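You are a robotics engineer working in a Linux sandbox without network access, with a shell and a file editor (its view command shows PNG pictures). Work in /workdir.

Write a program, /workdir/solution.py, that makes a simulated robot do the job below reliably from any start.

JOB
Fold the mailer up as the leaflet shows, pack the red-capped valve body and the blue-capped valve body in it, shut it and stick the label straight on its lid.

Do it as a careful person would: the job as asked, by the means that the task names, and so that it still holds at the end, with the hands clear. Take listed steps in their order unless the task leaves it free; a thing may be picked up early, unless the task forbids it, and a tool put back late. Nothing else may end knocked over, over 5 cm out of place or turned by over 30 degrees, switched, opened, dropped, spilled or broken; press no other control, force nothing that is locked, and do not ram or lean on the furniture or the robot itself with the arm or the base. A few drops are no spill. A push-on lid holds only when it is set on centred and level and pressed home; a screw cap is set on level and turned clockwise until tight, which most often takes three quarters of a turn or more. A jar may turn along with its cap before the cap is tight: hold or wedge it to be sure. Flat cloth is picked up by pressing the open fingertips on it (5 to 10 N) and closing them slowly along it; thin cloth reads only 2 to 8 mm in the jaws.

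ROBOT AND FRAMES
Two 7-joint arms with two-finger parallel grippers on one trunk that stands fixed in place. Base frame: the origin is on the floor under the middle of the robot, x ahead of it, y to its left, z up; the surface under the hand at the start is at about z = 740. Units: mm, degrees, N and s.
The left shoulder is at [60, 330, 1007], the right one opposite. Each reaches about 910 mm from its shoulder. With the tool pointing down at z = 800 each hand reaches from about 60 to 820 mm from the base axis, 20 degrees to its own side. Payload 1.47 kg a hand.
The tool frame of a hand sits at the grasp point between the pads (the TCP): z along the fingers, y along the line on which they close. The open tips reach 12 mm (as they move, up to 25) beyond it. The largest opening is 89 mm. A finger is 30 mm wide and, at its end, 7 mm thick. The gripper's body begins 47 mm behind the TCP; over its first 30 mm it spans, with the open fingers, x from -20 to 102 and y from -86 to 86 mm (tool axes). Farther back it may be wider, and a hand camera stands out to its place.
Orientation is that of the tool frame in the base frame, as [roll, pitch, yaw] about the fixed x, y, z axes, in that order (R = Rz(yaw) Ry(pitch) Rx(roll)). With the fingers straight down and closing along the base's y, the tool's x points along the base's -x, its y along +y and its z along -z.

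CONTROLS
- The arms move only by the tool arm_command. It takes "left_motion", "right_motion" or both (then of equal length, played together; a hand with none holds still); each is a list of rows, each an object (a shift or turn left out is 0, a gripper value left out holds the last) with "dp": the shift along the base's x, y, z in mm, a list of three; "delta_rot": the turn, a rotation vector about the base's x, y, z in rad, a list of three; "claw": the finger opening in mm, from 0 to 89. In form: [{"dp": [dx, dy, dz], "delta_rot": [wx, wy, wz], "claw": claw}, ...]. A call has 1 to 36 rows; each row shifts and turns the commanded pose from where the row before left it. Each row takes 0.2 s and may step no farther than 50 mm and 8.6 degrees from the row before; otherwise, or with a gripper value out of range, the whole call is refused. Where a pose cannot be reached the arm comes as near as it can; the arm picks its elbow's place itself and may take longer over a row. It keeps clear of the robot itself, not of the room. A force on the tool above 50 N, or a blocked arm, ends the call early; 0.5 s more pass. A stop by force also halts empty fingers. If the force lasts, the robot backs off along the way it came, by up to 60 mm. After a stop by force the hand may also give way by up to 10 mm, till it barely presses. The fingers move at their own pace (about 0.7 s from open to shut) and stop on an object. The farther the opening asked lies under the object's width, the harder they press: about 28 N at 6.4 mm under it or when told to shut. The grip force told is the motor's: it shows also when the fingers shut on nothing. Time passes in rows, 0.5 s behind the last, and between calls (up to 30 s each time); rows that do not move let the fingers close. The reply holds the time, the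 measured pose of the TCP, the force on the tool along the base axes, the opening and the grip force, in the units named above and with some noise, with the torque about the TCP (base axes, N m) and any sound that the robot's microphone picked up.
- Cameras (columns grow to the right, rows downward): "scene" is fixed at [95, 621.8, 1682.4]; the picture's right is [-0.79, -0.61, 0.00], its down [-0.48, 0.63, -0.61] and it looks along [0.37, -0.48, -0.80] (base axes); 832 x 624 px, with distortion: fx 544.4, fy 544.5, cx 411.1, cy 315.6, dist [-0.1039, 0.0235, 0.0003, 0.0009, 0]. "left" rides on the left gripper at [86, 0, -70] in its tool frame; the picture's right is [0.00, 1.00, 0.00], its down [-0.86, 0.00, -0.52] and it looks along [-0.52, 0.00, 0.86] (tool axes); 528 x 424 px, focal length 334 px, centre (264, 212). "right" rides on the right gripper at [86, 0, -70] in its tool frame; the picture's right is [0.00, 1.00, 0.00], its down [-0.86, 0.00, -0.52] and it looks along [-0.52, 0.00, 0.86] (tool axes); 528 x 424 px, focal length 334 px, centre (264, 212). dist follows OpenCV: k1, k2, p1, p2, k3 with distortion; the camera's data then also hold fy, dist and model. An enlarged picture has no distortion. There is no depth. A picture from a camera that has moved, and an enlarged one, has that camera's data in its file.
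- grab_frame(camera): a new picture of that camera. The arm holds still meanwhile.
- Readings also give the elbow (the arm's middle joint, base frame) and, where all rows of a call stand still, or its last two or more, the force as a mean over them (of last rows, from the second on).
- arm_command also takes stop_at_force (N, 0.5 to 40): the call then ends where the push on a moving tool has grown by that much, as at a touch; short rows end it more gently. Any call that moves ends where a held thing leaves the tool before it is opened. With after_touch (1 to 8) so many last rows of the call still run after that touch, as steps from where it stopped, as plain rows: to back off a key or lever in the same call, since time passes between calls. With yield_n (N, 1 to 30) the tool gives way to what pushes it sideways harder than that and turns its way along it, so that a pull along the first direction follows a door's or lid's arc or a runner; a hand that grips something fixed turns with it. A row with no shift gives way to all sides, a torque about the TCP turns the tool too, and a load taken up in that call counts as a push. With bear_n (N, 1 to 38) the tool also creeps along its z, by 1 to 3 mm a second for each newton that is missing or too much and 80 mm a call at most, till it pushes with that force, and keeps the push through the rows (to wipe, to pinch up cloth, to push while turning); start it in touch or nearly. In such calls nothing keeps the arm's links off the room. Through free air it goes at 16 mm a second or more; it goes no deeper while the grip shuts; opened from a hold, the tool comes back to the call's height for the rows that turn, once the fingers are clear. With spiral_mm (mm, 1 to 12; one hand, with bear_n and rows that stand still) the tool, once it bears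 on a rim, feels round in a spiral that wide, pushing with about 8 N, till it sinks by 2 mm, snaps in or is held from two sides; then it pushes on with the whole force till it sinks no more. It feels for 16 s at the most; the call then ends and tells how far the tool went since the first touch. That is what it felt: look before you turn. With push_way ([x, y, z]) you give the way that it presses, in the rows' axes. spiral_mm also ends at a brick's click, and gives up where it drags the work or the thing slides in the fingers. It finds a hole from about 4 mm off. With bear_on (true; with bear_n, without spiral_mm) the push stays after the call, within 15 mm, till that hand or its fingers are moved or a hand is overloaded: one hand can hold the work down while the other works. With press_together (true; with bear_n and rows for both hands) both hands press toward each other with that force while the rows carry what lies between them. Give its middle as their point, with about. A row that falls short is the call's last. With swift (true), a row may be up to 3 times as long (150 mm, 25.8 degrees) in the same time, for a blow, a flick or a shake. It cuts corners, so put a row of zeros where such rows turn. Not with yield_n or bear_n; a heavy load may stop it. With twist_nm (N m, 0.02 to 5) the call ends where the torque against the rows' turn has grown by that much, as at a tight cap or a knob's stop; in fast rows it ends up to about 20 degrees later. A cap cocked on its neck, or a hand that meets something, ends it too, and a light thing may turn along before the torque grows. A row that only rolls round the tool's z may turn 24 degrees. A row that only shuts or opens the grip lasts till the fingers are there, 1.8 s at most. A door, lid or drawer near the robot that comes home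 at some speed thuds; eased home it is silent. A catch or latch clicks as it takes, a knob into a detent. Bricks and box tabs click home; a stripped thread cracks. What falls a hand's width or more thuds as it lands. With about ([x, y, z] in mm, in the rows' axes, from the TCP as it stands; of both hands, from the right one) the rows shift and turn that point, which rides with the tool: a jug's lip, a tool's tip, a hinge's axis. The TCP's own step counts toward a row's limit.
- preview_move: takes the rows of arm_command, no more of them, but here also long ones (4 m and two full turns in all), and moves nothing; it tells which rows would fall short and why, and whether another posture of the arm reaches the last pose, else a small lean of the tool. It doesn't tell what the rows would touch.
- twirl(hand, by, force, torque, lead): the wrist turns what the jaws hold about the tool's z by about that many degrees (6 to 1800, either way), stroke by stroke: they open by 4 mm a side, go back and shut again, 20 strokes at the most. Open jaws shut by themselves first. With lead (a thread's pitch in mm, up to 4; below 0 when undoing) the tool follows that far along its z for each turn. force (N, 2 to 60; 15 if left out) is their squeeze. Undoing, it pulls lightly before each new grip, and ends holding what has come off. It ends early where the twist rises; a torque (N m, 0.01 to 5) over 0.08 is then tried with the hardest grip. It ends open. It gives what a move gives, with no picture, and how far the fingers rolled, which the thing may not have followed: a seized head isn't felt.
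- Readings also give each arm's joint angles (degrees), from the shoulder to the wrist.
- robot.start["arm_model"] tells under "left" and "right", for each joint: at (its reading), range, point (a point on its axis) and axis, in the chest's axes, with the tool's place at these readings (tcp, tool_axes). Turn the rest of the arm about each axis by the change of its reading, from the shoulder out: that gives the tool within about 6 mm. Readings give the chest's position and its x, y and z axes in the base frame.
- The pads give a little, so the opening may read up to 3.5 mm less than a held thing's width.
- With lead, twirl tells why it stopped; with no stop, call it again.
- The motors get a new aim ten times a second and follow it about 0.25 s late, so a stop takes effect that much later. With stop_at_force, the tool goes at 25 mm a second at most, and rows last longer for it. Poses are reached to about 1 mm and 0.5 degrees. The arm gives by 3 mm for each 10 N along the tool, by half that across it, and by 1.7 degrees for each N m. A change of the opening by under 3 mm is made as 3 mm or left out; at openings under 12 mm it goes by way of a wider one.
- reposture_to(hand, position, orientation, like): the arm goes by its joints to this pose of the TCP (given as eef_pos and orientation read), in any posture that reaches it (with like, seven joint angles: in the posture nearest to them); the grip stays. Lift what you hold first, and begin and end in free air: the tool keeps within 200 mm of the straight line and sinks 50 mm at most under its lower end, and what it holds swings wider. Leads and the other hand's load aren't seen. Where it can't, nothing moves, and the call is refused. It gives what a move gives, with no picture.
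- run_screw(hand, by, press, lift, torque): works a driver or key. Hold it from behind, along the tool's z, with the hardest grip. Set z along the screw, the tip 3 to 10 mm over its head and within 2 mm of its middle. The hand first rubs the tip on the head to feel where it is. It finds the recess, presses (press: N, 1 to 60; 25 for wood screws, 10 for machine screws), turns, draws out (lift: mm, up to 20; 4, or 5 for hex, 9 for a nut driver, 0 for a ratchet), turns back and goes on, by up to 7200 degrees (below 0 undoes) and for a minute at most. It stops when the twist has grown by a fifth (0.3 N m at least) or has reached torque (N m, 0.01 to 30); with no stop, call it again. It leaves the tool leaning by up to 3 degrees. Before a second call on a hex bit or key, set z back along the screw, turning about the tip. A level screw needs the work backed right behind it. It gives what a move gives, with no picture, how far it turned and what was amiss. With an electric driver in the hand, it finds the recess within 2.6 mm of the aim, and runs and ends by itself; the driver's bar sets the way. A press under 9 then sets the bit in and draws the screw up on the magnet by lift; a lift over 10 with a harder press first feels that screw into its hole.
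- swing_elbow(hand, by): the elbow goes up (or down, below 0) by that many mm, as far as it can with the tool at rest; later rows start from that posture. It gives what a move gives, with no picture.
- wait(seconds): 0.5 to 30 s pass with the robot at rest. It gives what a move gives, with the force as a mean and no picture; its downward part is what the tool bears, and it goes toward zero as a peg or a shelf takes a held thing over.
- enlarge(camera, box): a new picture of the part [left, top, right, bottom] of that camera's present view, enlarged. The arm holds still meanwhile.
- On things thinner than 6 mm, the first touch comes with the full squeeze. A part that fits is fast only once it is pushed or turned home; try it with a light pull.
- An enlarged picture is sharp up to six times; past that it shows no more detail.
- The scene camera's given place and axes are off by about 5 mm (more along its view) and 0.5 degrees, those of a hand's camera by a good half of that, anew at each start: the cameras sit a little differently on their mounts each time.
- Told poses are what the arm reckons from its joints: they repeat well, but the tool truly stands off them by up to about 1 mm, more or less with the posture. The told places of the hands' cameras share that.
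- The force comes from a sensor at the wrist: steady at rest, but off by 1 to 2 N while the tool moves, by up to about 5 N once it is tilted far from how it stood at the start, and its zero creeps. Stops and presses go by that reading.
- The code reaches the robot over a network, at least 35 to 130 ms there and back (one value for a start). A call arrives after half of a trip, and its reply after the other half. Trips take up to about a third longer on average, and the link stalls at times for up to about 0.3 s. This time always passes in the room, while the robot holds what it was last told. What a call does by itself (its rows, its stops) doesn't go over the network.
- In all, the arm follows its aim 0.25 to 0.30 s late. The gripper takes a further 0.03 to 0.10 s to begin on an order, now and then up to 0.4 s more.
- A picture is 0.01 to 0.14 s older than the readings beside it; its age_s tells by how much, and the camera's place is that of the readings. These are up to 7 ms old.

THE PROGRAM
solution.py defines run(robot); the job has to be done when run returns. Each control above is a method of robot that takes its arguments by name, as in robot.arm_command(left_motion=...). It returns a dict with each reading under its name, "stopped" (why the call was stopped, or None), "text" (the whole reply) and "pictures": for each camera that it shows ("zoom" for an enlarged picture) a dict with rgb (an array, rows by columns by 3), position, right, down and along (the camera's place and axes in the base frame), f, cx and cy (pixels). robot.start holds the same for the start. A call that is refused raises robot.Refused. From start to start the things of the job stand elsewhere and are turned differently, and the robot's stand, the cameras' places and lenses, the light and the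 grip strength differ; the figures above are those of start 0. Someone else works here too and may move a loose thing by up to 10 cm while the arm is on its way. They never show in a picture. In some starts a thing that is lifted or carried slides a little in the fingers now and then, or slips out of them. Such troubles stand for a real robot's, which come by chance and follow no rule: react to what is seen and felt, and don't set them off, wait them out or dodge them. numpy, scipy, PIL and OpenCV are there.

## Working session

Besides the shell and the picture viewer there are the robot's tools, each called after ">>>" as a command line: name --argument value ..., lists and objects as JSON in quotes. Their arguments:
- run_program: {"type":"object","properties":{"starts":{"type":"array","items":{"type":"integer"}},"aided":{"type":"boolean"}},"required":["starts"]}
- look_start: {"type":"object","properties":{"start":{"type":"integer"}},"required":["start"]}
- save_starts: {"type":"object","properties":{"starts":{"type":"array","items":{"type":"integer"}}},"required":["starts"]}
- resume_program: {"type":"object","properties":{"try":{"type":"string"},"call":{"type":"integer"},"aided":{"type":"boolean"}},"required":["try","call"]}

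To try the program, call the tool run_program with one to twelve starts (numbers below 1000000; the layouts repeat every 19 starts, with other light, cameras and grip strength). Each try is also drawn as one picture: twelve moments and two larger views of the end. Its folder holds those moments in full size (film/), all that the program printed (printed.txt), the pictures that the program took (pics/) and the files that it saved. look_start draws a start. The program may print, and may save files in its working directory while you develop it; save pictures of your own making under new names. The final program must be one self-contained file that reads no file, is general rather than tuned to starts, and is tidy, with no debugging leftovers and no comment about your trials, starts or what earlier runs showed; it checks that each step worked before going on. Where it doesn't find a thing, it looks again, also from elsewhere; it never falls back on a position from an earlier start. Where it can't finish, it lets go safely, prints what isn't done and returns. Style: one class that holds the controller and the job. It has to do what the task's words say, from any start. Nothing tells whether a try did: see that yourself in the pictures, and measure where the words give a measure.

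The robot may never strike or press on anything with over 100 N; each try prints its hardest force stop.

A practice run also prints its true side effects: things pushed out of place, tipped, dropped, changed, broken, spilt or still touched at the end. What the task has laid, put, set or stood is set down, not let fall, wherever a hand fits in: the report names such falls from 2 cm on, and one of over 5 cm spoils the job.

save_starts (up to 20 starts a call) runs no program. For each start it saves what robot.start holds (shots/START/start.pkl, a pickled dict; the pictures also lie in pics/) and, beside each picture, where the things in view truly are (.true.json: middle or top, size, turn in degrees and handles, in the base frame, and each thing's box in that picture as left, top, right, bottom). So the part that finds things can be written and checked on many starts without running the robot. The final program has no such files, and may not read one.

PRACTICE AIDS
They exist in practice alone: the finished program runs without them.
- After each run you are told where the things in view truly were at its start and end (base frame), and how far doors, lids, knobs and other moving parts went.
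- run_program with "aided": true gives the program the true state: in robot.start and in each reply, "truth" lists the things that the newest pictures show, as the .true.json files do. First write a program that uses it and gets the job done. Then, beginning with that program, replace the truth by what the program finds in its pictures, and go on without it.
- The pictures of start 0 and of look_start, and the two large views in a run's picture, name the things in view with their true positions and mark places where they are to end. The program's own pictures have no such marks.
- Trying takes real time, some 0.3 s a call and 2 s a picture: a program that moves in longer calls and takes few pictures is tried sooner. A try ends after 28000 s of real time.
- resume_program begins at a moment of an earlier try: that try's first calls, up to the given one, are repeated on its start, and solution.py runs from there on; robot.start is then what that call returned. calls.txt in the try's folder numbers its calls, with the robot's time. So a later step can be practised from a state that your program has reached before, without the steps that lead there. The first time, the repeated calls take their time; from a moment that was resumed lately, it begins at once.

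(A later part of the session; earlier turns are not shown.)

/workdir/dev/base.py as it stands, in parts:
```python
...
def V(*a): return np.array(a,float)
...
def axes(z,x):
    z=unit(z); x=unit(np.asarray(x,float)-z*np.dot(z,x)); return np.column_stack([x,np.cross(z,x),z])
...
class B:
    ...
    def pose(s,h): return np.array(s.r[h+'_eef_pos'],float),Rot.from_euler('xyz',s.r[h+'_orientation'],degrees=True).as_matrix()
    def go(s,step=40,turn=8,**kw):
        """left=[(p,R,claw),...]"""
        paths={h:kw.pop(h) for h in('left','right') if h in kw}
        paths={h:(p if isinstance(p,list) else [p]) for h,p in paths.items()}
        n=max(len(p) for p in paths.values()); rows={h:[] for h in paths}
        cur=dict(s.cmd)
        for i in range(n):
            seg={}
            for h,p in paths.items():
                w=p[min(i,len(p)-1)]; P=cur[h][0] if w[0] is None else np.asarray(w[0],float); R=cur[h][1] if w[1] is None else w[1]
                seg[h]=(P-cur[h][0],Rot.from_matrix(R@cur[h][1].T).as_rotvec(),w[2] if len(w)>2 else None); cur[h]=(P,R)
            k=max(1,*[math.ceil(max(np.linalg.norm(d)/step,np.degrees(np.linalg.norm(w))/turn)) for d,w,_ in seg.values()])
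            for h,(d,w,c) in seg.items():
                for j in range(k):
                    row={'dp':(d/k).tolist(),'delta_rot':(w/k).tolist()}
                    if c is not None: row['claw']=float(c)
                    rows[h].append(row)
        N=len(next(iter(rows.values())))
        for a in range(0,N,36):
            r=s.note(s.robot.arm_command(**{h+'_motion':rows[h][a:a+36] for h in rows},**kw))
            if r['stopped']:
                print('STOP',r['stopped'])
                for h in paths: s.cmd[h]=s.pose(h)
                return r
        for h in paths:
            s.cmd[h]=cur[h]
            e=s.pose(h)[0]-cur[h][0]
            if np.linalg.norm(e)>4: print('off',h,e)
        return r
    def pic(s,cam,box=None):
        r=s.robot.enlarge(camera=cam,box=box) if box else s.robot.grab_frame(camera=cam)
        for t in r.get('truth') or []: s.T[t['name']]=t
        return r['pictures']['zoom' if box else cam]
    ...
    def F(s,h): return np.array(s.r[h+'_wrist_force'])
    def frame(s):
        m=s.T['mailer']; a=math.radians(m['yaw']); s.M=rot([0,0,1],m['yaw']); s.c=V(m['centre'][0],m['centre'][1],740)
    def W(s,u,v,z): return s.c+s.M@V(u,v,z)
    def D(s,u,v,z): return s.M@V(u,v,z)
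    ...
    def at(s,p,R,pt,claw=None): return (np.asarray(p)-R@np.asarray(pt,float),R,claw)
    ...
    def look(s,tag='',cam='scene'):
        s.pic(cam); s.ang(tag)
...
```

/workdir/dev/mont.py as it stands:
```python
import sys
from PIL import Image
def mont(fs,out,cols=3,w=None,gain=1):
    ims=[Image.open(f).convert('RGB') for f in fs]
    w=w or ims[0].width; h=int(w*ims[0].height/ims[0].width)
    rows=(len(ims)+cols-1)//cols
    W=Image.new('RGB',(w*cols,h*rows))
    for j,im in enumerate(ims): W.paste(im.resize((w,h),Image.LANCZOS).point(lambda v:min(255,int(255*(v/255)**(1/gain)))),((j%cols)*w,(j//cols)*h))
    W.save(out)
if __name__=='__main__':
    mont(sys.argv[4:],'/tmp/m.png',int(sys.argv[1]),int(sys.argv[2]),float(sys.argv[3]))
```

>>> run_program --starts '[0]' --aided true

```text
start 0: the program ran to its end; ended at 25 s after 20 calls; force stops 0; side effects: fo box is still touched; picture: runs/005_start0/film.png
truly, at the start (base frame, mm): mailer middle [433.0, -18.0, 741.0], turned -91.0 degrees; red-capped valve body middle [501.0, 235.0, 767.0], turned 120.0 degrees; mailer inside top [437.0, -18.0, 743.0], turned -91.0 degrees; blue-capped valve body middle [385.0, 436.0, 767.0], turned 178.0 degrees; label middle [450.0, -371.0, 815.0], turned -93.0 degrees; mailer left inner wall middle [438.0, 209.0, 741.0], turned to -0.0 degrees (shut 90.0, open 0.0); mailer left wall top middle [437.0, 169.0, 741.0], turned to -0.0 degrees (shut 90.0, open 0.0); mailer right outer wall middle [429.0, -164.0, 741.0], turned to -0.0 degrees (shut 90.0, open 0.0); mailer left outer wall middle [436.0, 128.0, 741.0], turned to -0.0 degrees (shut 90.0, open 0.0); mailer right back ear middle [512.0, -145.0, 741.0], turned to 0.0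 degrees (shut 90.0, open 0.0); mailer right wall top middle [428.0, -204.0, 741.0], turned to 0.0 degrees (shut 90.0, open 0.0); mailer left front ear middle [353.0, 110.0, 741.0], turned to -0.0 degrees (shut 90.0, open 0.0); mailer right front ear middle [347.0, -141.0, 741.0], turned to -0.0 degrees (shut 90.0, open 0.0); mailer right inner wall middle [427.0, -244.0, 741.0], turned to 0.0 degrees (shut 90.0, open 0.0); mailer left back ear middle [518.0, 106.0, 741.0], turned to 0.0 degrees (shut 90.0, open 0.0); mailer back wall middle [517.0, -20.0, 741.0], turned to -0.0 degrees (shut 90.0, open 0.0)
truly, at the end (base frame, mm): mailer middle [433.0, -18.0, 741.0], turned -91.0 degrees; red-capped valve body middle [501.0, 235.0, 767.0], turned 120.0 degrees; mailer inside top [437.0, -18.0, 743.0], turned -91.0 degrees; blue-capped valve body middle [385.0, 436.0, 767.0], turned 178.0 degrees; label middle [450.0, -371.0, 815.0], turned -93.0 degrees; mailer left outer wall middle [437.0, 128.0, 741.0], turned to 0.0 degrees (shut 90.0, open 0.0); mailer front wall middle [350.0, -16.0, 742.0], turned to -0.0 degrees (shut 90.0, open 0.0); mailer left back ear middle [519.0, 105.0, 741.0], turned to 0.0 degrees (shut 90.0, open 0.0); mailer right front ear middle [348.0, -141.0, 742.0], turned to -0.0 degrees (shut 90.0, open 0.0); mailer back wall middle [518.0, -20.0, 741.0], turned to 0.0 degrees (shut 90.0, open 0.0); mailer left wall top middle [438.0, 169.0, 742.0], turned to -0.0 degrees (shut 90.0, open 0.0); mailer right outer wall middle [430.0, -164.0, 742.0], turned to 0.0 degrees (shut 90.0, open 0.0); mailer left front ear middle [354.0, 109.0, 741.0], turned to 0.0 degrees (shut 90.0, open 0.0); mailer left lid wing middle [601.0, 102.0, 742.0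], turned to 0.0 degrees (shut 90.0, open 0.0); mailer left inner wall middle [439.0, 209.0, 742.0], turned to 0.0 degrees (shut 90.0, open 0.0); mailer lid middle [600.0, -22.0, 742.0], turned to -0.0 degrees (shut 90.0, open 0.0)
truly, parts that move: mailer left inner wall turns from 90 (shut) to 0 (open) degrees: -0 at the start, -0 to -0 on the way, 0 at the end; mailer left wall top turns from 90 (shut) to 0 (open) degrees: -0 at the start, -0 to -0 on the way, -0 at the end; mailer right outer wall turns from 90 (shut) to 0 (open) degrees: -0 at the start, -0 to -0 on the way, 0 at the end; mailer left outer wall turns from 90 (shut) to 0 (open) degrees: -0 at the start, -0 to -0 on the way, 0 at the end; mailer right back ear turns from 90 (shut) to 0 (open) degrees: 0 at the start, 0 to 0 on the way, 0 at the end; mailer right wall top turns from 90 (shut) to 0 (open) degrees: 0 at the start, 0 to 0 on the way, -0 at the end; mailer left front ear turns from 90 (shut) to 0 (open) degrees: -0 at the start, -0 to -0 on the way, 0 at the end; mailer right front ear turns from 90 (shut) to 0 (open) degrees: -0 at the start, -0 to -0 on the way, -0 at the end
t: 8.3
left_eef_pos: [458.5, 62.8, 782.7]
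left_orientation: [153.5, -0.3, -1.0]
left_wrist_force: [-0.6, 0.0, -0.3]
left_moment: [-0.02, -0.09, 0.04]
left_width: 0.0
left_gripper_force: 22.6
left_joint angles: [19.3, 17.0, 9.8, 133.3, 51.9, 26.2, -19.2]
left_elbow: [184.0, 277.0, 1272.1]
right_eef_pos: [343.9, -76.1, 788.8]
right_orientation: [-172.2, 0.0, -91.1]
right_wrist_force: [0.3, 0.1, -0.2]
right_moment: [-0.02, 0.03, 0.0]
right_width: 88.9
right_gripper_force: 0.1
right_joint angles: [15.2, 1.6, 27.1, 151.8, -16.4, 21.9, 148.4]
right_elbow: [107.1, -292.7, 1299.1]
left joints allow a turn about the tool's z of: [240.0, -200.0]
right joints allow a turn about the tool's z of: [20.0, -320.0]
chest position: [0.0, 0.1, 1007.0]
chest axes: [[1.0, 0.0, 0.0], [0.0, 1.0, 0.0], [0.0, 0.0, 1.0]]
STOP stopped in row 7 (left hand): the force on the tool changed by as much as was asked; the commanded pose now lies on the row's line, as far along as the tool got
[-69.8  24.1   4.3] [-0.5  0.3  1. ]
t: 11.9
left_eef_pos: [458.5, 62.4, 765.4]
left_orientation: [153.4, -0.3, -1.0]
left_wrist_force: [-4.3, 2.5, 11.6]
left_mean force: [-4.13, 2.32, 10.79]
left_still pressing with: 12
left_moment: [-0.02, 0.06, 0.02]
left_width: 0.0
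left_gripper_force: 22.5
left_joint angles: [18.6, 19.9, 10.9, 132.
[-69.9  24.2   3.6] [-4.3  2.5 11.6]
STOP stopped in row 12 (right hand): the force on the tool changed by as much as was asked; the commanded pose now lies on the row's line, as far along as the tool got
[  59.4 -131.2    0.3] [0.2 0.1 0.8]
[  59.4 -131.1    0.4] [0.2 0.1 0.6]
[  60.2 -130.7    1.6] [ 0.   0.2 -0.1]
[  60.2 -130.8    1.5] [ 0.1  0.2 -0.1]
[  60.2 -130.8    1.5] [ 0.   0.2 -0.3]
before t=18 [433.0, -18.0, 741.0] -91.0 0 {}
STOP stopped in row 7 (right hand): the force on the tool changed by as much as was asked; the commanded pose now lies on the row's line, as far along as the tool got
[  59.8 -120.4    2.5] [0.9 0.  1.2]
touch t=20 [433.0, -18.0, 741.0] -91.0 0 {}
off right [ 5.  -0.5 -0.7]
[  60.2 -115.4    7.8] [ 0.   0.1 -0.4]
lift t=22 [433.0, -18.0, 741.0] -91.0 0 {}
off right [ 5.4 -0.1  0.4]
[  60.2 -110.    14.2] [ 0.2  0.  -0.3]
lift t=23 [433.0, -18.0, 741.0] -91.0 0 {}
off right [5.5 0.5 0. ]
[  59.6 -104.5   20.2] [ 0.3 -0.1 -0.4]
lift t=25 [433.0, -18.0, 741.0] -91.0 0 {}
```

```bash
cd /workdir; cat runs/005_start0/calls.txt | tr '\n' ';'; sed -i "s/print('STOP',r\['stopped'\])/print('STOP',r['stopped'][11:60])/; s/if np.linalg.norm(e)>4: print/if np.linalg.norm(e)>4 and 'bear_n' not in kw: print/" dev/base.py
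cat > dev/e2.py <<'E'
def run(robot):
    b=B(robot); b.pic('scene'); b.frame()
    Rr=axes(b.D(0,0.14,-1),b.D(1,0,0))
    sg=1 if (Rr[:,1]@b.D(0,-1,0))>0 else -1
    pt=V(0,sg*44.5,12.1)
    def P(t=''): print(t,b.pt('right',pt),b.M.T@b.F('right'),b.M.T@b.F('left'))
    P()
    b.go(right=b.at(b.W(60,-130,-1),Rr,pt),step=2); P()
    b.go(right=b.at(b.W(60,-126,-1),Rr,pt),step=2); P()
    r=b.go(right=b.at(b.W(60,-115,-1),Rr,pt),step=1.5,stop_at_force=5); P('edge')
    b.look('touch')
    for i in range(3):
        r=b.go(right=(b.cmd['right'][0]+V(0,0,6),None),step=1.5,bear_n=4,push_way=b.D(0,1,0).tolist()); b.cmd['right']=b.pose('right'); P()
        b.look('lift')
    b.pic('right')
    for a in (30,45,60,75,90):
        r=70
        b.go(right=b.at(b.W(60,-46.6-r*math.cos(math.radians(a))-1.5,1.5+r*math.sin(math.radians(a))*0.8),Rr,pt),step=6); P(a); b.look()
E
dev/mk base.py e2.py
```

```text
1 5.8 s arm_command;2 8.3 s arm_command;3 10.3 s arm_command;4 11.9 s arm_command;5 14.9 s arm_command;6 15.7 s arm_command;7 16.5 s arm_command;8 17.3 s arm_command;9 18.1 s arm_command;10 18.2 s grab_frame;11 20.2 s arm_command;12 20.3 s grab_frame;13 21.7 s arm_command;14 21.8 s grab_frame;15 23.2 s arm_command;16 23.2 s grab_frame;17 24.6 s arm_command;18 24.7 s grab_frame;19 24.7 s grab_frame;20 24.8 s grab_frame;
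```

>>> resume_program --try "runs/005_start0" --call 6 --aided true

```text
start 0: the program ran to its end; ended at 30 s after 22 calls; force stops 0; side effects: fo box is still touched; picture: runs/006_start0/film.png
truly, at the start (base frame, mm): mailer middle [433.0, -18.0, 741.0], turned -91.0 degrees; red-capped valve body middle [501.0, 235.0, 767.0], turned 120.0 degrees; mailer inside top [437.0, -18.0, 743.0], turned -91.0 degrees; blue-capped valve body middle [385.0, 436.0, 767.0], turned 178.0 degrees; label middle [450.0, -371.0, 815.0], turned -93.0 degrees; mailer left inner wall middle [438.0, 209.0, 741.0], turned to -0.0 degrees (shut 90.0, open 0.0); mailer left wall top middle [437.0, 169.0, 741.0], turned to -0.0 degrees (shut 90.0, open 0.0); mailer right outer wall middle [429.0, -164.0, 741.0], turned to -0.0 degrees (shut 90.0, open 0.0); mailer left outer wall middle [436.0, 128.0, 741.0], turned to -0.0 degrees (shut 90.0, open 0.0); mailer right back ear middle [512.0, -145.0, 741.0], turned to 0.0 degrees (shut 90.0, open 0.0); mailer right wall top middle [428.0, -204.0, 741.0], turned to 0.0 degrees (shut 90.0, open 0.0); mailer left front ear middle [353.0, 110.0, 741.0], turned to -0.0 degrees (shut 90.0, open 0.0); mailer right front ear middle [347.0, -141.0, 741.0], turned to -0.0 degrees (shut 90.0, open 0.0); mailer right inner wall middle [427.0, -244.0, 741.0], turned to 0.0 degrees (shut 90.0, open 0.0); mailer left back ear middle [518.0, 106.0, 741.0], turned to 0.0 degrees (shut 90.0, open 0.0); mailer back wall middle [517.0, -20.0, 741.0], turned to -0.0 degrees (shut 90.0, open 0.0)
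truly, at the end (base frame, mm): mailer middle [433.0, -18.0, 741.0], turned -91.0 degrees; red-capped valve body middle [501.0, 235.0, 767.0], turned 120.0 degrees; mailer inside top [437.0, -18.0, 743.0], turned -91.0 degrees; blue-capped valve body middle [385.0, 436.0, 767.0], turned 178.0 degrees; mailer left outer wall middle [437.0, 128.0, 741.0], turned to 0.0 degrees (shut 90.0, open 0.0); mailer left back ear middle [519.0, 105.0, 742.0], turned to 0.0 degrees (shut 90.0, open 0.0); mailer back wall middle [518.0, -20.0, 741.0], turned to 0.0 degrees (shut 90.0, open 0.0); mailer left wall top middle [438.0, 169.0, 742.0], turned to -0.0 degrees (shut 90.0, open 0.0); mailer right outer wall middle [430.0, -164.0, 742.0], turned to 0.0 degrees (shut 90.0, open 0.0); mailer left front ear middle [354.0, 109.0, 742.0], turned to 0.0 degrees (shut 90.0, open 0.0); mailer front wall middle [350.0, -16.0, 742.0], turned to 0.0 degrees (shut 90.0, open 0.0); mailer right front ear middle [348.0, -141.0, 742.0], turned to -0.0 degrees (shut 90.0, open 0.0); mailer right back ear middle [513.0, -146.0, 742.0], turned to 0.0 degrees (shut 90.0, open 0.0); mailer left lid wing middle [601.0, 102.0, 742.0], turned to 0.0 degrees (shut 90.0, open 0.0); mailer left inner wall middle [439.0, 208.0, 742.0], turned to 0.0 degrees (shut 90.0, open 0.0); mailer lid middle [600.0, -22.0, 742.0], turned to -0.0 degrees (shut 90.0, open 0.0)
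truly, parts that move: mailer left inner wall turns from 90 (shut) to 0 (open) degrees: -0 at the start, -0 to -0 on the way, 0 at the end; mailer left wall top turns from 90 (shut) to 0 (open) degrees: -0 at the start, -0 to -0 on the way, -0 at the end; mailer right outer wall turns from 90 (shut) to 0 (open) degrees: -0 at the start, -0 to -0 on the way, 0 at the end; mailer left outer wall turns from 90 (shut) to 0 (open) degrees: -0 at the start, -0 to -0 on the way, 0 at the end; mailer right back ear turns from 90 (shut) to 0 (open) degrees: 0 at the start, 0 to 0 on the way, 0 at the end; mailer right wall top turns from 90 (shut) to 0 (open) degrees: 0 at the start, 0 to 0 on the way, -0 at the end; mailer left front ear turns from 90 (shut) to 0 (open) degrees: -0 at the start, -0 to -0 on the way, 0 at the end; mailer right front ear turns from 90 (shut) to 0 (open) degrees: -0 at the start, -0 to -0 on the way, -0 at the end
 [  59.6 -131.1    0.5] [-0.1  0.2  0.6] [-2.2 -4.  11.5]
 [  60.1 -130.7    0.5] [ 0.2 -2.2  4.3] [-2.1 -3.9 11.1]
 [  60.  -127.2    0.3] [ 0.2 -3.5  5.6] [-1.9 -3.9 11.1]
STOP row 3 (right hand): the force on the tool changed
edge [  59.9 -126.3    0.4] [-0.1  0.9  1.1] [-2.8 -5.5 13.4]
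touch t=19 [433.0, -18.0, 741.0] -91.0 0 {}
 [  60.2 -118.4    5.4] [ 0.  -0.1 -0.5] [-2.2 -4.3 11.6]
lift t=20 [433.0, -18.0, 741.0] -91.0 0 {}
 [  60.  -112.2   11.4] [-0.1  0.1 -0.7] [-2.1 -4.2 11.3]
lift t=22 [433.0, -18.0, 741.0] -91.0 0 {}
 [  60.3 -105.5   17.4] [-0.1  0.4 -0.3] [-2.1 -4.2 11.5]
lift t=23 [433.0, -18.0, 741.0] -91.0 0 {}
30 [  60.2 -108.1   29. ] [-0.1 -0.  -0.6] [-2.1 -4.2 11.5]
 t=24 [433.0, -18.0, 741.0] -91.0 0 {}
45 [ 60.3 -97.7  41.2] [-0.2  0.2 -0.1] [-1.9 -4.  11.4]
 t=26 [433.0, -18.0, 741.0] -91.0 0 {}
60 [ 60.1 -82.6  50. ] [-0.   0.2 -0.2] [-2.2 -4.2 11.6]
 t=27 [433.0, -18.0, 741.0] -91.0 0 {}
75 [ 60.5 -65.8  55.8] [-0.   0.3 -0.4] [-1.6 -3.5 10.7]
 t=28 [433.0, -18.0, 741.0] -91.0 0 {}
90 [ 59.9 -48.   58.1] [-0.2 -0.1 -0.1] [-2.1 -3.9 11.2]
 t=30 [433.0, -18.0, 741.0] -91.0 0 {}
```

```bash
cd /workdir; cat > dev/e2.py <<'E'
def run(robot):
    b=B(robot); b.pic('scene'); b.frame()
    Rr=axes(b.D(0,0.14,-1),b.D(1,0,0))
    sg=1 if (Rr[:,1]@b.D(0,-1,0))>0 else -1
    pt=V(0,sg*44.5,12.1)
    def P(t=''): print(t,b.pt('right',pt),b.M.T@b.F('right'),b.M.T@b.F('left'))
    P()
    for v in (-124,-122,-121,-120,-119,-118):
        b.go(right=b.at(b.W(60,v,0.3),Rr,pt),step=2); P(v)
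    b.pic('right',[0,150,264,360]);b.pic('right',[264,150,528,360])
    for z in (1,2,3,5,7,10,14,18):
        v=-46.6-math.sqrt(74**2-z*z)+2.6
        b.go(right=b.at(b.W(60,v,z),Rr,pt),step=2); P(z)
    b.look('','right')
    for a in (30,45,60,75,90):
        r=70
        b.go(right=b.at(b.W(60,-46.6-r*math.cos(math.radians(a))-1.5,1.5+r*math.sin(math.radians(a))*0.8),Rr,pt),step=6); P(a); b.look('','right')
E
dev/mk base.py e2.py
```

```text
(no output)
```

>>> resume_program --try "runs/005_start0" --call 6 --aided true

```text
start 0: the program ran to its end; ended at 36 s after 28 calls; force stops 0; side effects: fo box is still touched; picture: runs/007_start0/film.png
truly, at the start (base frame, mm): mailer middle [433.0, -18.0, 741.0], turned -91.0 degrees; red-capped valve body middle [501.0, 235.0, 767.0], turned 120.0 degrees; mailer inside top [437.0, -18.0, 743.0], turned -91.0 degrees; blue-capped valve body middle [385.0, 436.0, 767.0], turned 178.0 degrees; label middle [450.0, -371.0, 815.0], turned -93.0 degrees; mailer left inner wall middle [438.0, 209.0, 741.0], turned to -0.0 degrees (shut 90.0, open 0.0); mailer left wall top middle [437.0, 169.0, 741.0], turned to -0.0 degrees (shut 90.0, open 0.0); mailer right outer wall middle [429.0, -164.0, 741.0], turned to -0.0 degrees (shut 90.0, open 0.0); mailer left outer wall middle [436.0, 128.0, 741.0], turned to -0.0 degrees (shut 90.0, open 0.0); mailer right back ear middle [512.0, -145.0, 741.0], turned to 0.0 degrees (shut 90.0, open 0.0); mailer right wall top middle [428.0, -204.0, 741.0], turned to 0.0 degrees (shut 90.0, open 0.0); mailer left front ear middle [353.0, 110.0, 741.0], turned to -0.0 degrees (shut 90.0, open 0.0); mailer right front ear middle [347.0, -141.0,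 741.0], turned to -0.0 degrees (shut 90.0, open 0.0); mailer right inner wall middle [427.0, -244.0, 741.0], turned to 0.0 degrees (shut 90.0, open 0.0); mailer left back ear middle [518.0, 106.0, 741.0], turned to 0.0 degrees (shut 90.0, open 0.0); mailer back wall middle [517.0, -20.0, 741.0], turned to -0.0 degrees (shut 90.0, open 0.0)
truly, at the end (base frame, mm): mailer middle [434.0, -18.0, 741.0], turned -91.0 degrees; red-capped valve body middle [501.0, 235.0, 767.0], turned 120.0 degrees; mailer inside top [438.0, -18.0, 743.0], turned -91.0 degrees; blue-capped valve body middle [385.0, 436.0, 767.0], turned 178.0 degrees; mailer left outer wall middle [437.0, 128.0, 741.0], turned to 0.0 degrees (shut 90.0, open 0.0); mailer left back ear middle [519.0, 105.0, 741.0], turned to 0.0 degrees (shut 90.0, open 0.0); mailer back wall middle [518.0, -20.0, 741.0], turned to 0.0 degrees (shut 90.0, open 0.0); mailer left wall top middle [438.0, 169.0, 742.0], turned to -0.0 degrees (shut 90.0, open 0.0); mailer right outer wall middle [431.0, -164.0, 742.0], turned to 0.0 degrees (shut 90.0, open 0.0); mailer left front ear middle [354.0, 109.0, 742.0], turned to 0.0 degrees (shut 90.0, open 0.0); mailer front wall middle [350.0, -17.0, 742.0], turned to -0.0 degrees (shut 90.0, open 0.0); mailer right front ear middle [349.0, -142.0, 742.0], turned to 0.0 degrees (shut 90.0, open 0.0); mailer right back ear middle [514.0, -145.0, 742.0], turned to 0.0 degrees (shut 90.0, open 0.0); mailer left lid wing middle [601.0, 102.0, 741.0], turned to 0.0 degrees (shut 90.0, open 0.0); mailer left inner wall middle [439.0, 208.0, 742.0], turned to 0.0 degrees (shut 90.0, open 0.0); mailer lid middle [601.0, -22.0, 742.0], turned to -0.0 degrees (shut 90.0, open 0.0)
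truly, parts that move: mailer left inner wall turns from 90 (shut) to 0 (open) degrees: -0 at the start, -0 to -0 on the way, 0 at the end; mailer left wall top turns from 90 (shut) to 0 (open) degrees: -0 at the start, -0 to -0 on the way, -0 at the end; mailer right outer wall turns from 90 (shut) to 0 (open) degrees: -0 at the start, -0 to -0 on the way, 0 at the end; mailer left outer wall turns from 90 (shut) to 0 (open) degrees: -0 at the start, -0 to -0 on the way, 0 at the end; mailer right back ear turns from 90 (shut) to 0 (open) degrees: 0 at the start, 0 to 0 on the way, 0 at the end; mailer right wall top turns from 90 (shut) to 0 (open) degrees: 0 at the start, 0 to 0 on the way, 0 at the end; mailer left front ear turns from 90 (shut) to 0 (open) degrees: -0 at the start, -0 to -0 on the way, 0 at the end; mailer right front ear turns from 90 (shut) to 0 (open) degrees: -0 at the start, -0 to -0 on the way, 0 at the end
 [  59.6 -131.1    0.5] [-0.1  0.2  0.6] [-2.2 -4.  11.5]
-124 [  60.3 -123.6    0.6] [-0.2 -0.  -0.3] [-2.  -4.1 11.3]
-122 [  59.6 -121.     1.1] [-0.4 -0.1 -0.5] [-2.  -3.6 10.9]
-121 [  60.  -120.5    0.9] [-0.1 -1.  -0.2] [-1.8 -3.5 11. ]
-120 [  60.3 -119.1    2. ] [ 0.3 -0.7  3. ] [-1.5 -3.2 10.7]
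-119 [  59.9 -118.7    2.7] [ 1.4 -1.8  4.6] [-1.5 -3.1 10.6]
-118 [  59.6 -118.6    2.3] [ 1.2 -3.9  7.1] [-1.9 -2.8 12. ]
1 [  59.5 -118.3    2.5] [ 0.6 -3.2  5.6] [-1.6 -2.8 11.9]
2 [  59.9 -117.5    2.7] [-0.8 -0.4  1.9] [-1.8 -3.  12.1]
3 [  60.  -117.7    2.9] [-0.3  0.2  0.8] [-2.  -2.7 11.9]
5 [  59.4 -117.6    5.5] [-0.1  0.2 -0.5] [-1.7 -2.8 12. ]
7 [  60.  -116.9    7.9] [-0.   0.2 -0.4] [-2.  -3.1 12.4]
10 [  59.5 -116.4   10.4] [-0.1  0.1 -0.3] [-1.7 -2.5 11.7]
14 [  60.1 -116.4   14.6] [-0.3  0.4 -0.2] [-1.7 -2.8 11.7]
18 [  60.3 -115.4   18.2] [-0.3  0.1 -0.2] [-1.7 -2.6 11.9]
 t=29 [434.0, -18.0, 741.0] -91.0 0 {}
30 [  60.2 -108.2   29.7] [-0.2 -0.  -0.3] [-1.6 -2.3 11.5]
 t=30 [434.0, -18.0, 741.0] -91.0 0 {}
45 [ 60.4 -96.8  41. ] [-0.4 -0.3 -0.3] [-1.6 -2.7 12. ]
 t=32 [434.0, -18.0, 741.0] -91.0 0 {}
60 [ 60.  -82.4  50.4] [-0.3  0.3 -0.2] [-1.5 -2.4 11.9]
 t=33 [434.0, -18.0, 741.0] -91.0 0 {}
75 [ 60.2 -66.   55.9] [-0.   0.1 -0.2] [-1.5 -2.5 11.5]
 t=34 [434.0, -18.0, 741.0] -91.0 0 {}
90 [ 60.  -47.5  57.9] [-0.6  0.1  0. ] [-1.5 -2.6 11.5]
 t=36 [434.0, -18.0, 741.0] -91.0 0 {}
```

```bash
cd /workdir/runs/007_start0/pics; ls | grep zoom.png; python3 ../../../dev/mont.py 2 700 1.8 $(ls *zoom.png)
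```

```text
019_zoom.png
020_zoom.png
```

View /tmp/m.png

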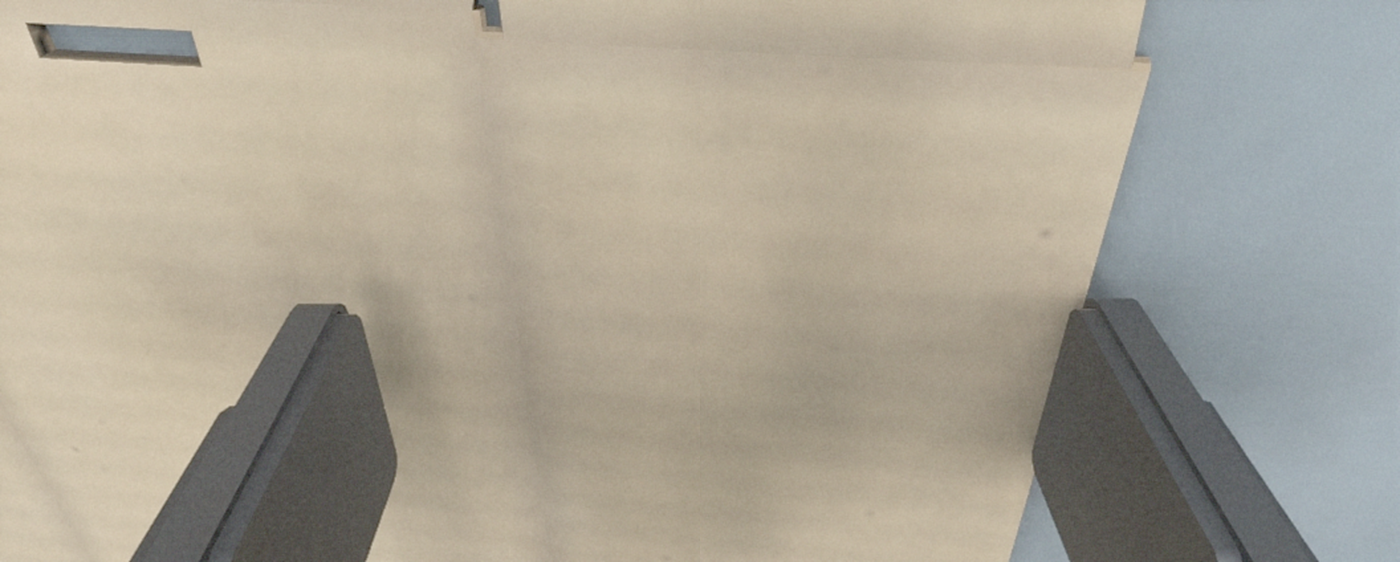

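```bash
cd /workdir; cat > dev/e2.py <<'E'
def run(robot):
    b=B(robot); b.pic('scene'); b.frame()
    def tl(a): return b.D(0,math.tan(math.radians(a)),-1)
    var=[('pad2.5',axes(tl(2.5),b.D(1,0,0)),V(0,44.5,12.1),89),
      ('out0',axes(tl(0),b.D(1,0,0)),V(0,-7,24.4),0),
      ('out4',axes(tl(4),b.D(1,0,0)),V(0,-7,24.4),0),
      ('out-8',axes(tl(-8),b.D(1,0,0)),V(0,-7,24.4),0),
      ('diag',axes(tl(0),b.D(1,-1,0)),V(-14,-6,24.4),0),
      ('side0',axes(tl(0),b.D(0,-1,0)),V(-15,0,24.4),0),
      ('side-15',axes(tl(-15),b.D(0,-1,0)),V(-15,0,23.6),0)]
    for name,Rr,pt,w in var:
        if name.startswith(('pad','out','diag')) and (Rr[:,1]@b.D(0,-1,0))<0: pt=pt*V(1,-1,1)
        def P(t=''): print(' ',t,b.pt('right',pt),b.M.T@b.F('right'),end='')
        print(name,end='')
        b.go(right=[(b.cmd['right'][0]+V(0,0,20),None),b.at(b.W(80,-132,25),Rr,pt,w),(None,None),(None,None),b.at(b.W(80,-132,6),Rr,pt,w)])
        r=b.go(right=b.at(b.W(80,-132,-5),Rr,pt),step=2,stop_at_force=2)
        z=b.pt('right',pt)[2]-0.3; P('t')
        b.go(right=b.at(b.W(80,-122,z),Rr,pt),step=2)
        b.go(right=b.at(b.W(80,-117.5,z),Rr,pt),step=1); P('e')
        b.go(right=[b.at(b.W(80,-46.6-math.sqrt(74**2-z*z)+3.1,z),Rr,pt) for z in (3,6,9,12)],step=1.5); P('up')
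        print(); b.look('','left')
        b.go(right=b.at(b.W(80,-135,12),Rr,pt),step=5)
        b.pic('left'); b.frame()
E
sed -i "s/print('STOP',r\['stopped'\]\[11:60\])/'as was asked' in r['stopped'] or print('STOP',r['stopped'][11:90])/" dev/base.py
dev/mk base.py e2.py
```

```text
(no output)
```

>>> resume_program --try "runs/005_start0" --call 6 --aided true

```text
start 0: the program ran to its end; ended at 95 s after 57 calls; force stops 0; side effects: fo box is still touched; picture: runs/008_start0/film.png
truly, at the start (base frame, mm): mailer middle [433.0, -18.0, 741.0], turned -91.0 degrees; red-capped valve body middle [501.0, 235.0, 767.0], turned 120.0 degrees; mailer inside top [437.0, -18.0, 743.0], turned -91.0 degrees; blue-capped valve body middle [385.0, 436.0, 767.0], turned 178.0 degrees; label middle [450.0, -371.0, 815.0], turned -93.0 degrees; mailer left inner wall middle [438.0, 209.0, 741.0], turned to -0.0 degrees (shut 90.0, open 0.0); mailer left wall top middle [437.0, 169.0, 741.0], turned to -0.0 degrees (shut 90.0, open 0.0); mailer right outer wall middle [429.0, -164.0, 741.0], turned to -0.0 degrees (shut 90.0, open 0.0); mailer left outer wall middle [436.0, 128.0, 741.0], turned to -0.0 degrees (shut 90.0, open 0.0); mailer right back ear middle [512.0, -145.0, 741.0], turned to 0.0 degrees (shut 90.0, open 0.0); mailer right wall top middle [428.0, -204.0, 741.0], turned to 0.0 degrees (shut 90.0, open 0.0); mailer left front ear middle [353.0, 110.0, 741.0], turned to -0.0 degrees (shut 90.0, open 0.0); mailer right front ear middle [347.0, -141.0, 741.0], turned to -0.0 degrees (shut 90.0, open 0.0); mailer right inner wall middle [427.0, -244.0, 741.0], turned to 0.0 degrees (shut 90.0, open 0.0); mailer left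 back ear middle [518.0, 106.0, 741.0], turned to 0.0 degrees (shut 90.0, open 0.0); mailer back wall middle [517.0, -20.0, 741.0], turned to -0.0 degrees (shut 90.0, open 0.0)
truly, at the end (base frame, mm): mailer middle [447.0, -21.0, 741.0], turned -85.0 degrees; red-capped valve body middle [501.0, 235.0, 767.0], turned 120.0 degrees; mailer inside top [451.0, -20.0, 743.0], turned -85.0 degrees; blue-capped valve body middle [385.0, 436.0, 767.0], turned 178.0 degrees; mailer left outer wall middle [434.0, 125.0, 742.0], turned to 0.0 degrees (shut 90.0, open 0.0); mailer left back ear middle [518.0, 112.0, 742.0], turned to 0.0 degrees (shut 90.0, open 0.0); mailer right front ear middle [376.0, -153.0, 742.0], turned to 0.0 degrees (shut 90.0, open 0.0); mailer back wall middle [531.0, -13.0, 741.0], turned to 0.0 degrees (shut 90.0, open 0.0); mailer front wall middle [363.0, -28.0, 742.0], turned to 1.2 degrees (shut 90.0, open 0.0); mailer left wall top middle [430.0, 165.0, 742.0], turned to -0.0 degrees (shut 90.0, open 0.0); mailer left front ear middle [354.0, 97.0, 742.0], turned to 0.0 degrees (shut 90.0, open 0.0); mailer left lid wing middle [600.0, 118.0, 742.0], turned to 0.0 degrees (shut 90.0, open 0.0); mailer left inner wall middle [427.0, 205.0, 742.0], turned to 0.0 degrees (shut 90.0, open 0.0); mailer lid middle [613.0, -6.0, 742.0], turned to -0.0 degrees (shut 90.0, open 0.0); mailer right outer wall middle [460.0, -166.0, 742.0], turned to 0.1 degrees (shut 90.0, open 0.0); mailer tuck flap middle [691.0, 1.0, 742.0], turned to -0.0 degrees (shut 90.0, open 0.0)
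truly, parts that move: mailer left inner wall turns from 90 (shut) to 0 (open) degrees: -0 at the start, -0 to -0 on the way, 0 at the end; mailer left wall top turns from 90 (shut) to 0 (open) degrees: -0 at the start, -0 to -0 on the way, -0 at the end; mailer right outer wall turns from 90 (shut) to 0 (open) degrees: -0 at the start, -0 to 0.1 on the way, 0.1 at the end; mailer left outer wall turns from 90 (shut) to 0 (open) degrees: -0 at the start, -0 to -0 on the way, 0 at the end; mailer right back ear turns from 90 (shut) to 0 (open) degrees: 0 at the start, 0 to 0 on the way, 0 at the end; mailer right wall top turns from 90 (shut) to 0 (open) degrees: 0 at the start, 0 to 0 on the way, 0 at the end; mailer left front ear turns from 90 (shut) to 0 (open) degrees: -0 at the start, -0 to -0 on the way, 0 at the end; mailer right front ear turns from 90 (shut) to 0 (open) degrees: -0 at the start, -0 to -0 on the way, 0 at the end
pad2.5  t [  80.  -131.6   -0. ] [-0.2  0.3  0.6]  e [  80.8 -118.8    0. ] [ 1.1 -3.6  1.3]  up [  80.8 -116.7   11.9] [ 0.4  0.  -0.1]
 t=25 [436.0, -19.0, 741.0] -91.0 0 {'fw': 1.2}
out0  t [  79.9 -132.7   -0.3] [ 0.  -0.2  0.1]  e [  80.8 -118.9   -0.3] [ 1.2 -4.3  2. ]  up [  80.5 -116.1   12. ] [0.2 0.1 0.2]
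 t=37 [437.0, -19.0, 741.0] -90.0 0 {'fw': 1.0}
out4  t [  80.  -132.2    0.4] [ 0.1  0.3 -0.1]  e [  80.7 -119.     0.6] [ 1.2 -4.9  3.7]  up [  79.9 -116.3   11.6] [-0.2 -0.1 -0.1]
 t=48 [439.0, -20.0, 741.0] -89.0 0 {'fw': 0.8}
out-8  t [  80.  -131.6   -0.6] [ 0.5 -0.3  0.7]  e [  80.6 -120.2   -0.9] [ 0.2 -7.2  6.3]  up [  80.4 -116.8   12.1] [ 0.   0.1 -0.2]
 t=59 [441.0, -20.0, 741.0] -88.0 0 {'fw': 0.9}
diag  t [  81.8 -131.9   -0.2] [-0.5 -0.3  0.3]  e [  78.7 -121.    -0.1] [  2.2 -12.   16.2]  up [  79.5 -116.8   11.3] [-0.4 -0.2  0. ]
 t=71 [443.0, -20.0, 741.0] -87.0 0 {}
side0  t [  79.6 -131.7   -0.1] [ 0.2 -0.3  0.6]  e [  80.2 -119.8    0.1] [ 0.3 -5.8  4.5]  up [  80.2 -116.5   12. ] [-0.2  0.   0.3]
 t=83 [445.0, -21.0, 741.0] -86.0 0 {'fw': 1.0}
side-15  t [  79.8 -132.4    0.9] [-0.1 -0.1  0.5]  e [  80.5 -118.6    1.2] [ 0.3 -4.   1.5]  up [  80.  -116.8   12.1] [-0.2 -0.6  0.2]
 t=94 [447.0, -21.0, 741.0] -85.0 0 {'fw': 1.2}
```

```bash
cd /workdir; cat > dev/e2.py <<'E'
def run(robot):
    b=B(robot); b.pic('scene'); b.frame()
    def tl(a): return b.D(0,math.tan(math.radians(a)),-1)
    Rl=axes(b.D(0.5,-0.45,-1),b.D(-0.5,1,0))
    b.go(left=[(b.cmd['left'][0]+V(0,0,20),None),b.at(b.W(28,35,25),Rl,[0,0,24.4]),b.at(b.W(28,35,8),Rl,[0,0,24.4])])
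    r=b.go(left=[(None,None)]*7,bear_n=22,push_way=[0,0,-1],bear_on=True); print(b.F('left'))
    var=[('pad2.5',axes(tl(2.5),b.D(1,0,0)),V(0,44.5,12.1),89),
      ('out0',axes(tl(0),b.D(1,0,0)),V(0,-7,24.4),0),
      ('side0',axes(tl(0),b.D(0,-1,0)),V(-15,0,24.4),0),
      ('side-15',axes(tl(-15),b.D(0,-1,0)),V(-15,0,23.6),0)]
    for name,Rr,pt,w in var:
        if name.startswith(('pad','out','diag')) and (Rr[:,1]@b.D(0,-1,0))<0: pt=pt*V(1,-1,1)
        def P(t=''): print(' ',t,b.pt('right',pt),b.M.T@b.F('right'),end='')
        print(name,end='')
        u=30
        b.go(right=[(b.cmd['right'][0]+V(0,0,20),None),b.at(b.W(u,-132,25),Rr,pt,w),(None,None),(None,None),b.at(b.W(u,-132,6),Rr,pt,w)])
        r=b.go(right=b.at(b.W(u,-132,-5),Rr,pt),step=2,stop_at_force=2)
        z=b.pt('right',pt)[2]-0.0; P('t')
        b.go(right=b.at(b.W(u,-122,z),Rr,pt),step=2)
        b.go(right=[(None,None)]*6,bear_n=6,push_way=b.D(0,1,0).tolist()); P('e')
        b.cmd['right']=b.pose('right')
        for k in range(2):
            b.go(right=(b.cmd['right'][0]+V(0,0,6),None),step=1,bear_n=6,push_way=b.D(0,1,0).tolist()); b.cmd['right']=b.pose('right'); P('up')
        print(); b.look('','left')
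        b.go(right=b.at(b.W(u,-135,12),Rr,pt),step=5)
        b.look('rel','left'); b.frame()
E
dev/mk base.py e2.py
```

```text
(no output)
```

>>> resume_program --try "runs/005_start0" --call 2 --aided true

```text
start 0: the program ran to its end; ended at 70 s after 39 calls; force stops 0; side effects: fo box is still touched; fo box back is still touched; picture: runs/009_start0/film.png
truly, at the start (base frame, mm): mailer middle [433.0, -18.0, 741.0], turned -91.0 degrees; red-capped valve body middle [501.0, 235.0, 767.0], turned 120.0 degrees; mailer inside top [437.0, -18.0, 743.0], turned -91.0 degrees; blue-capped valve body middle [385.0, 436.0, 767.0], turned 178.0 degrees; label middle [450.0, -371.0, 815.0], turned -93.0 degrees; mailer left inner wall middle [438.0, 209.0, 741.0], turned to -0.0 degrees (shut 90.0, open 0.0); mailer left wall top middle [437.0, 169.0, 741.0], turned to -0.0 degrees (shut 90.0, open 0.0); mailer right outer wall middle [429.0, -164.0, 741.0], turned to -0.0 degrees (shut 90.0, open 0.0); mailer left outer wall middle [436.0, 128.0, 741.0], turned to -0.0 degrees (shut 90.0, open 0.0); mailer right back ear middle [512.0, -145.0, 741.0], turned to 0.0 degrees (shut 90.0, open 0.0); mailer right wall top middle [428.0, -204.0, 741.0], turned to 0.0 degrees (shut 90.0, open 0.0); mailer left front ear middle [353.0, 110.0, 741.0], turned to -0.0 degrees (shut 90.0, open 0.0); mailer right front ear middle [347.0, -141.0, 741.0], turned to -0.0 degrees (shut 90.0, open 0.0); mailer right inner wall middle [427.0, -244.0, 741.0], turned to 0.0 degrees (shut 90.0, open 0.0); mailer left back ear middle [518.0, 106.0, 741.0], turned to 0.0 degrees (shut 90.0, open 0.0); mailer back wall middle [517.0, -20.0, 741.0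], turned to -0.0 degrees (shut 90.0, open 0.0)
truly, at the end (base frame, mm): mailer middle [437.0, -20.0, 742.0], turned -91.0 degrees; red-capped valve body middle [501.0, 235.0, 767.0], turned 121.0 degrees; mailer inside top [441.0, -20.0, 743.0], turned -91.0 degrees; blue-capped valve body middle [385.0, 436.0, 767.0], turned 178.0 degrees; label middle [450.0, -371.0, 815.0], turned -93.0 degrees; mailer back wall middle [521.0, -21.0, 741.0], turned to 0.0 degrees (shut 90.0, open 0.0); mailer front wall middle [353.0, -19.0, 742.0], turned to 1.0 degrees (shut 90.0, open 0.0); mailer right back ear middle [517.0, -147.0, 742.0], turned to 0.1 degrees (shut 90.0, open 0.0); mailer right front ear middle [352.0, -144.0, 742.0], turned to 0.0 degrees (shut 90.0, open 0.0); mailer lid middle [603.0, -23.0, 742.0], turned to -0.0 degrees (shut 90.0, open 0.0); mailer right outer wall middle [434.0, -166.0, 742.0], turned to 0.4 degrees (shut 90.0, open 0.0); mailer left back ear middle [521.0, 104.0, 742.0], turned to 0.0 degrees (shut 90.0, open 0.0); mailer left front ear middle [356.0, 106.0, 742.0], turned to 0.0 degrees (shut 90.0, open 0.0); mailer left outer wall middle [439.0, 126.0, 742.0], turned to 0.1 degrees (shut 90.0, open 0.0); mailer right wall top middle [434.0, -207.0, 742.0], turned to -0.0 degrees (shut 90.0, open 0.0); mailer left lid wing middle [603.0, 101.0, 742.0], turned to -0.0 degrees (shut 90.0, open 0.0)
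truly, parts that move: mailer left inner wall turns from 90 (shut) to 0 (open) degrees: -0 at the start, -0 to -0 on the way, -0 at the end; mailer left wall top turns from 90 (shut) to 0 (open) degrees: -0 at the start, -0 to -0 on the way, -0 at the end; mailer right outer wall turns from 90 (shut) to 0 (open) degrees: -0 at the start, -0 to 0.5 on the way, 0.4 at the end; mailer left outer wall turns from 90 (shut) to 0 (open) degrees: -0 at the start, -0 to 0.1 on the way, 0.1 at the end; mailer right back ear turns from 90 (shut) to 0 (open) degrees: 0 at the start, 0 to 0.1 on the way, 0.1 at the end; mailer right wall top turns from 90 (shut) to 0 (open) degrees: 0 at the start, 0 to 0 on the way, -0 at the end; mailer left front ear turns from 90 (shut) to 0 (open) degrees: -0 at the start, -0 to -0 on the way, 0 at the end; mailer right front ear turns from 90 (shut) to 0 (open) degrees: -0 at the start, -0 to -0 on the way, 0 at the end
[-6.3  6.3 22.4]
pad2.5  t [  30.2 -132.4    0.1] [-0.2 -0.2  0. ]  e [  30.3 -119.5    0.3] [ 1.1 -5.9  1.9]  up [  30.9 -118.4    5.5] [ 1.5 -4.1 -0.5]  up [  31.1 -117.5   10.4] [ 2.  -5.3 -0.5]
 t=23 [436.0, -19.0, 744.0] -91.0 3 {'bw': 2.9, 'fw': 1.5}
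rel t=24 [436.0, -19.0, 742.0] -91.0 0 {'fw': 1.1}
out0  t [  29.4 -128.1   -0.2] [-0.1 -0.   0.1]  e [  29.5 -120.2   -0.2] [-0.5 -5.3  1.9]  up [  30.2 -119.6    3.9] [ 0.2 -5.6 -0.6]  up [  30.  -119.1    9.9] [ 0.1 -5.5 -0.6]
 t=36 [437.0, -20.0, 744.0] -91.0 3 {'bw': 3.3, 'fw': 1.6}
rel t=37 [437.0, -20.0, 742.0] -91.0 0 {'fw': 1.1}
side0off right [ 3.9 -0.1 21.2]
off right [ 4.3 -0.5 21.3]
  t [  28.9 -127.8   16.3] [-0.1  0.2  0. ]off right [ 3.6  0.4 21.2]
  e [  28.5 -106.2   37.4] [ 0.  -0.3  0.3]  up [ 28.  -94.1  43.5] [-0.2  0.1 -0.2]  up [ 28.2 -81.9  49.5] [ 0.3  0.2 -0.1]
 t=52 [437.0, -20.0, 742.0] -91.0 0 {'fw': 1.0}
off right [21.9 -0.8 15.7]
rel t=55 [437.0, -20.0, 742.0] -91.0 0 {'fw': 1.0}
side-15off right [12.4 -0.4 19.4]
off right [12.1 -0.8 19.2]
  t [  29.9 -113.3   17.3] [-0.1 -0.2  0.5]off right [13.1 -1.  19.2]
  e [ 29.9 -91.5  39.4] [-0.3 -0.3  0.2]  up [ 29.5 -79.7  45.1] [-0.3 -0.  -0.1]  up [ 30.1 -68.2  51.3] [ 0.  -0.2  0. ]
 t=66 [437.0, -20.0, 742.0] -91.0 0 {'fw': 1.0}
rel t=70 [437.0, -20.0, 742.0] -91.0 0 {'fw': 1.0}
```

```bash
cd /workdir; python3 - <<'E'
s=open('dev/base.py').read()
s=s.replace("""            if np.linalg.norm(e)>4 and 'bear_n' not in kw: print('off',h,e)""","""            if 'bear_n' in kw: s.cmd[h]=s.pose(h)
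            elif np.linalg.norm(e)>5:
                print('off',h,e,[l for l in r['text'].split('\\n') if not l.startswith(('left_','right_','chest','t:','left joints','right joints'))]); s.cmd[h]=s.pose(h)""")
open('dev/base.py','w').write(s)
E
cat > dev/e2.py <<'E'
def run(robot):
    b=B(robot); b.pic('scene'); b.frame()
    def tl(a): return b.D(0,math.sin(math.radians(a)),-math.cos(math.radians(a)))
    Rl=axes(b.D(0.3,-0.7,-1),b.D(-1,0.3,0))
    R1=axes(b.D(0.3,-0.3,-1),b.D(-1,1,0))
    b.go(left=[(b.cmd['left'][0]+V(0,0,30),R1),b.at(b.W(0,10,25),Rl,[0,0,24.4]),b.at(b.W(0,10,12),Rl,[0,0,24.4])])
    r=b.go(left=[(None,None)]*7,bear_n=22,push_way=[0,0,-1],bear_on=True); print(b.F('left'),b.pt('left',[0,0,24.4]))
    RR=lambda a: axes(tl(a),b.D(1,0,0))
    pt=V(0,-7,24.4); Rr=RR(0); w=0
    def P(t=''): print(' ',t,b.pt('right',pt),b.M.T@b.F('right'),end='')
    u=30
    b.go(right=[(b.cmd['right'][0]+V(0,0,20),None),b.at(b.W(u,-132,25),Rr,pt,w),(None,None),(None,None),b.at(b.W(u,-132,6),Rr,pt,w)])
    r=b.go(right=b.at(b.W(u,-132,-5),Rr,pt),step=2,stop_at_force=2)
    z=b.pt('right',pt)[2]-0.0; P('t')
    b.go(right=b.at(b.W(u,-122,z),Rr,pt),step=2)
    b.go(right=[(None,None)]*6,bear_n=6,push_way=b.D(0,1,0).tolist()); P('e')
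    for k in range(4):
        b.go(right=(b.cmd['right'][0]+V(0,0,10),None),step=1.5,bear_n=6,push_way=b.D(0,1,0).tolist()); P('up')
        b.look('','scene')
    def arc(a,r=60): 
        a=math.radians(a); return b.W(u,-46.6-r*math.cos(a)-1.5*math.sin(a),1.5+r*math.sin(a)-1.5*math.cos(a))
    p=b.pt('right',pt)
    b.go(right=b.at(b.W(*p)+b.D(0,3,2),RR(25),pt),step=3,turn=4); P('tilt'); b.look()
    b.go(right=b.at(arc(50,65),RR(30),pt),step=5); P('50'); b.look()
    for a in (70,90,110,125,140):
        b.go(right=[b.at(arc(x),RR(30),pt) for x in range(50,a+1,5)],step=8); P(a); b.look()
        b.go(right=[b.at(arc(x),RR(30),pt) for x in range(a,29,-10)],step=12); b.look('   rel')
    robot.wait(seconds=20); b.look('wait')
E
dev/mk base.py e2.py
```

```text
(no output)
```

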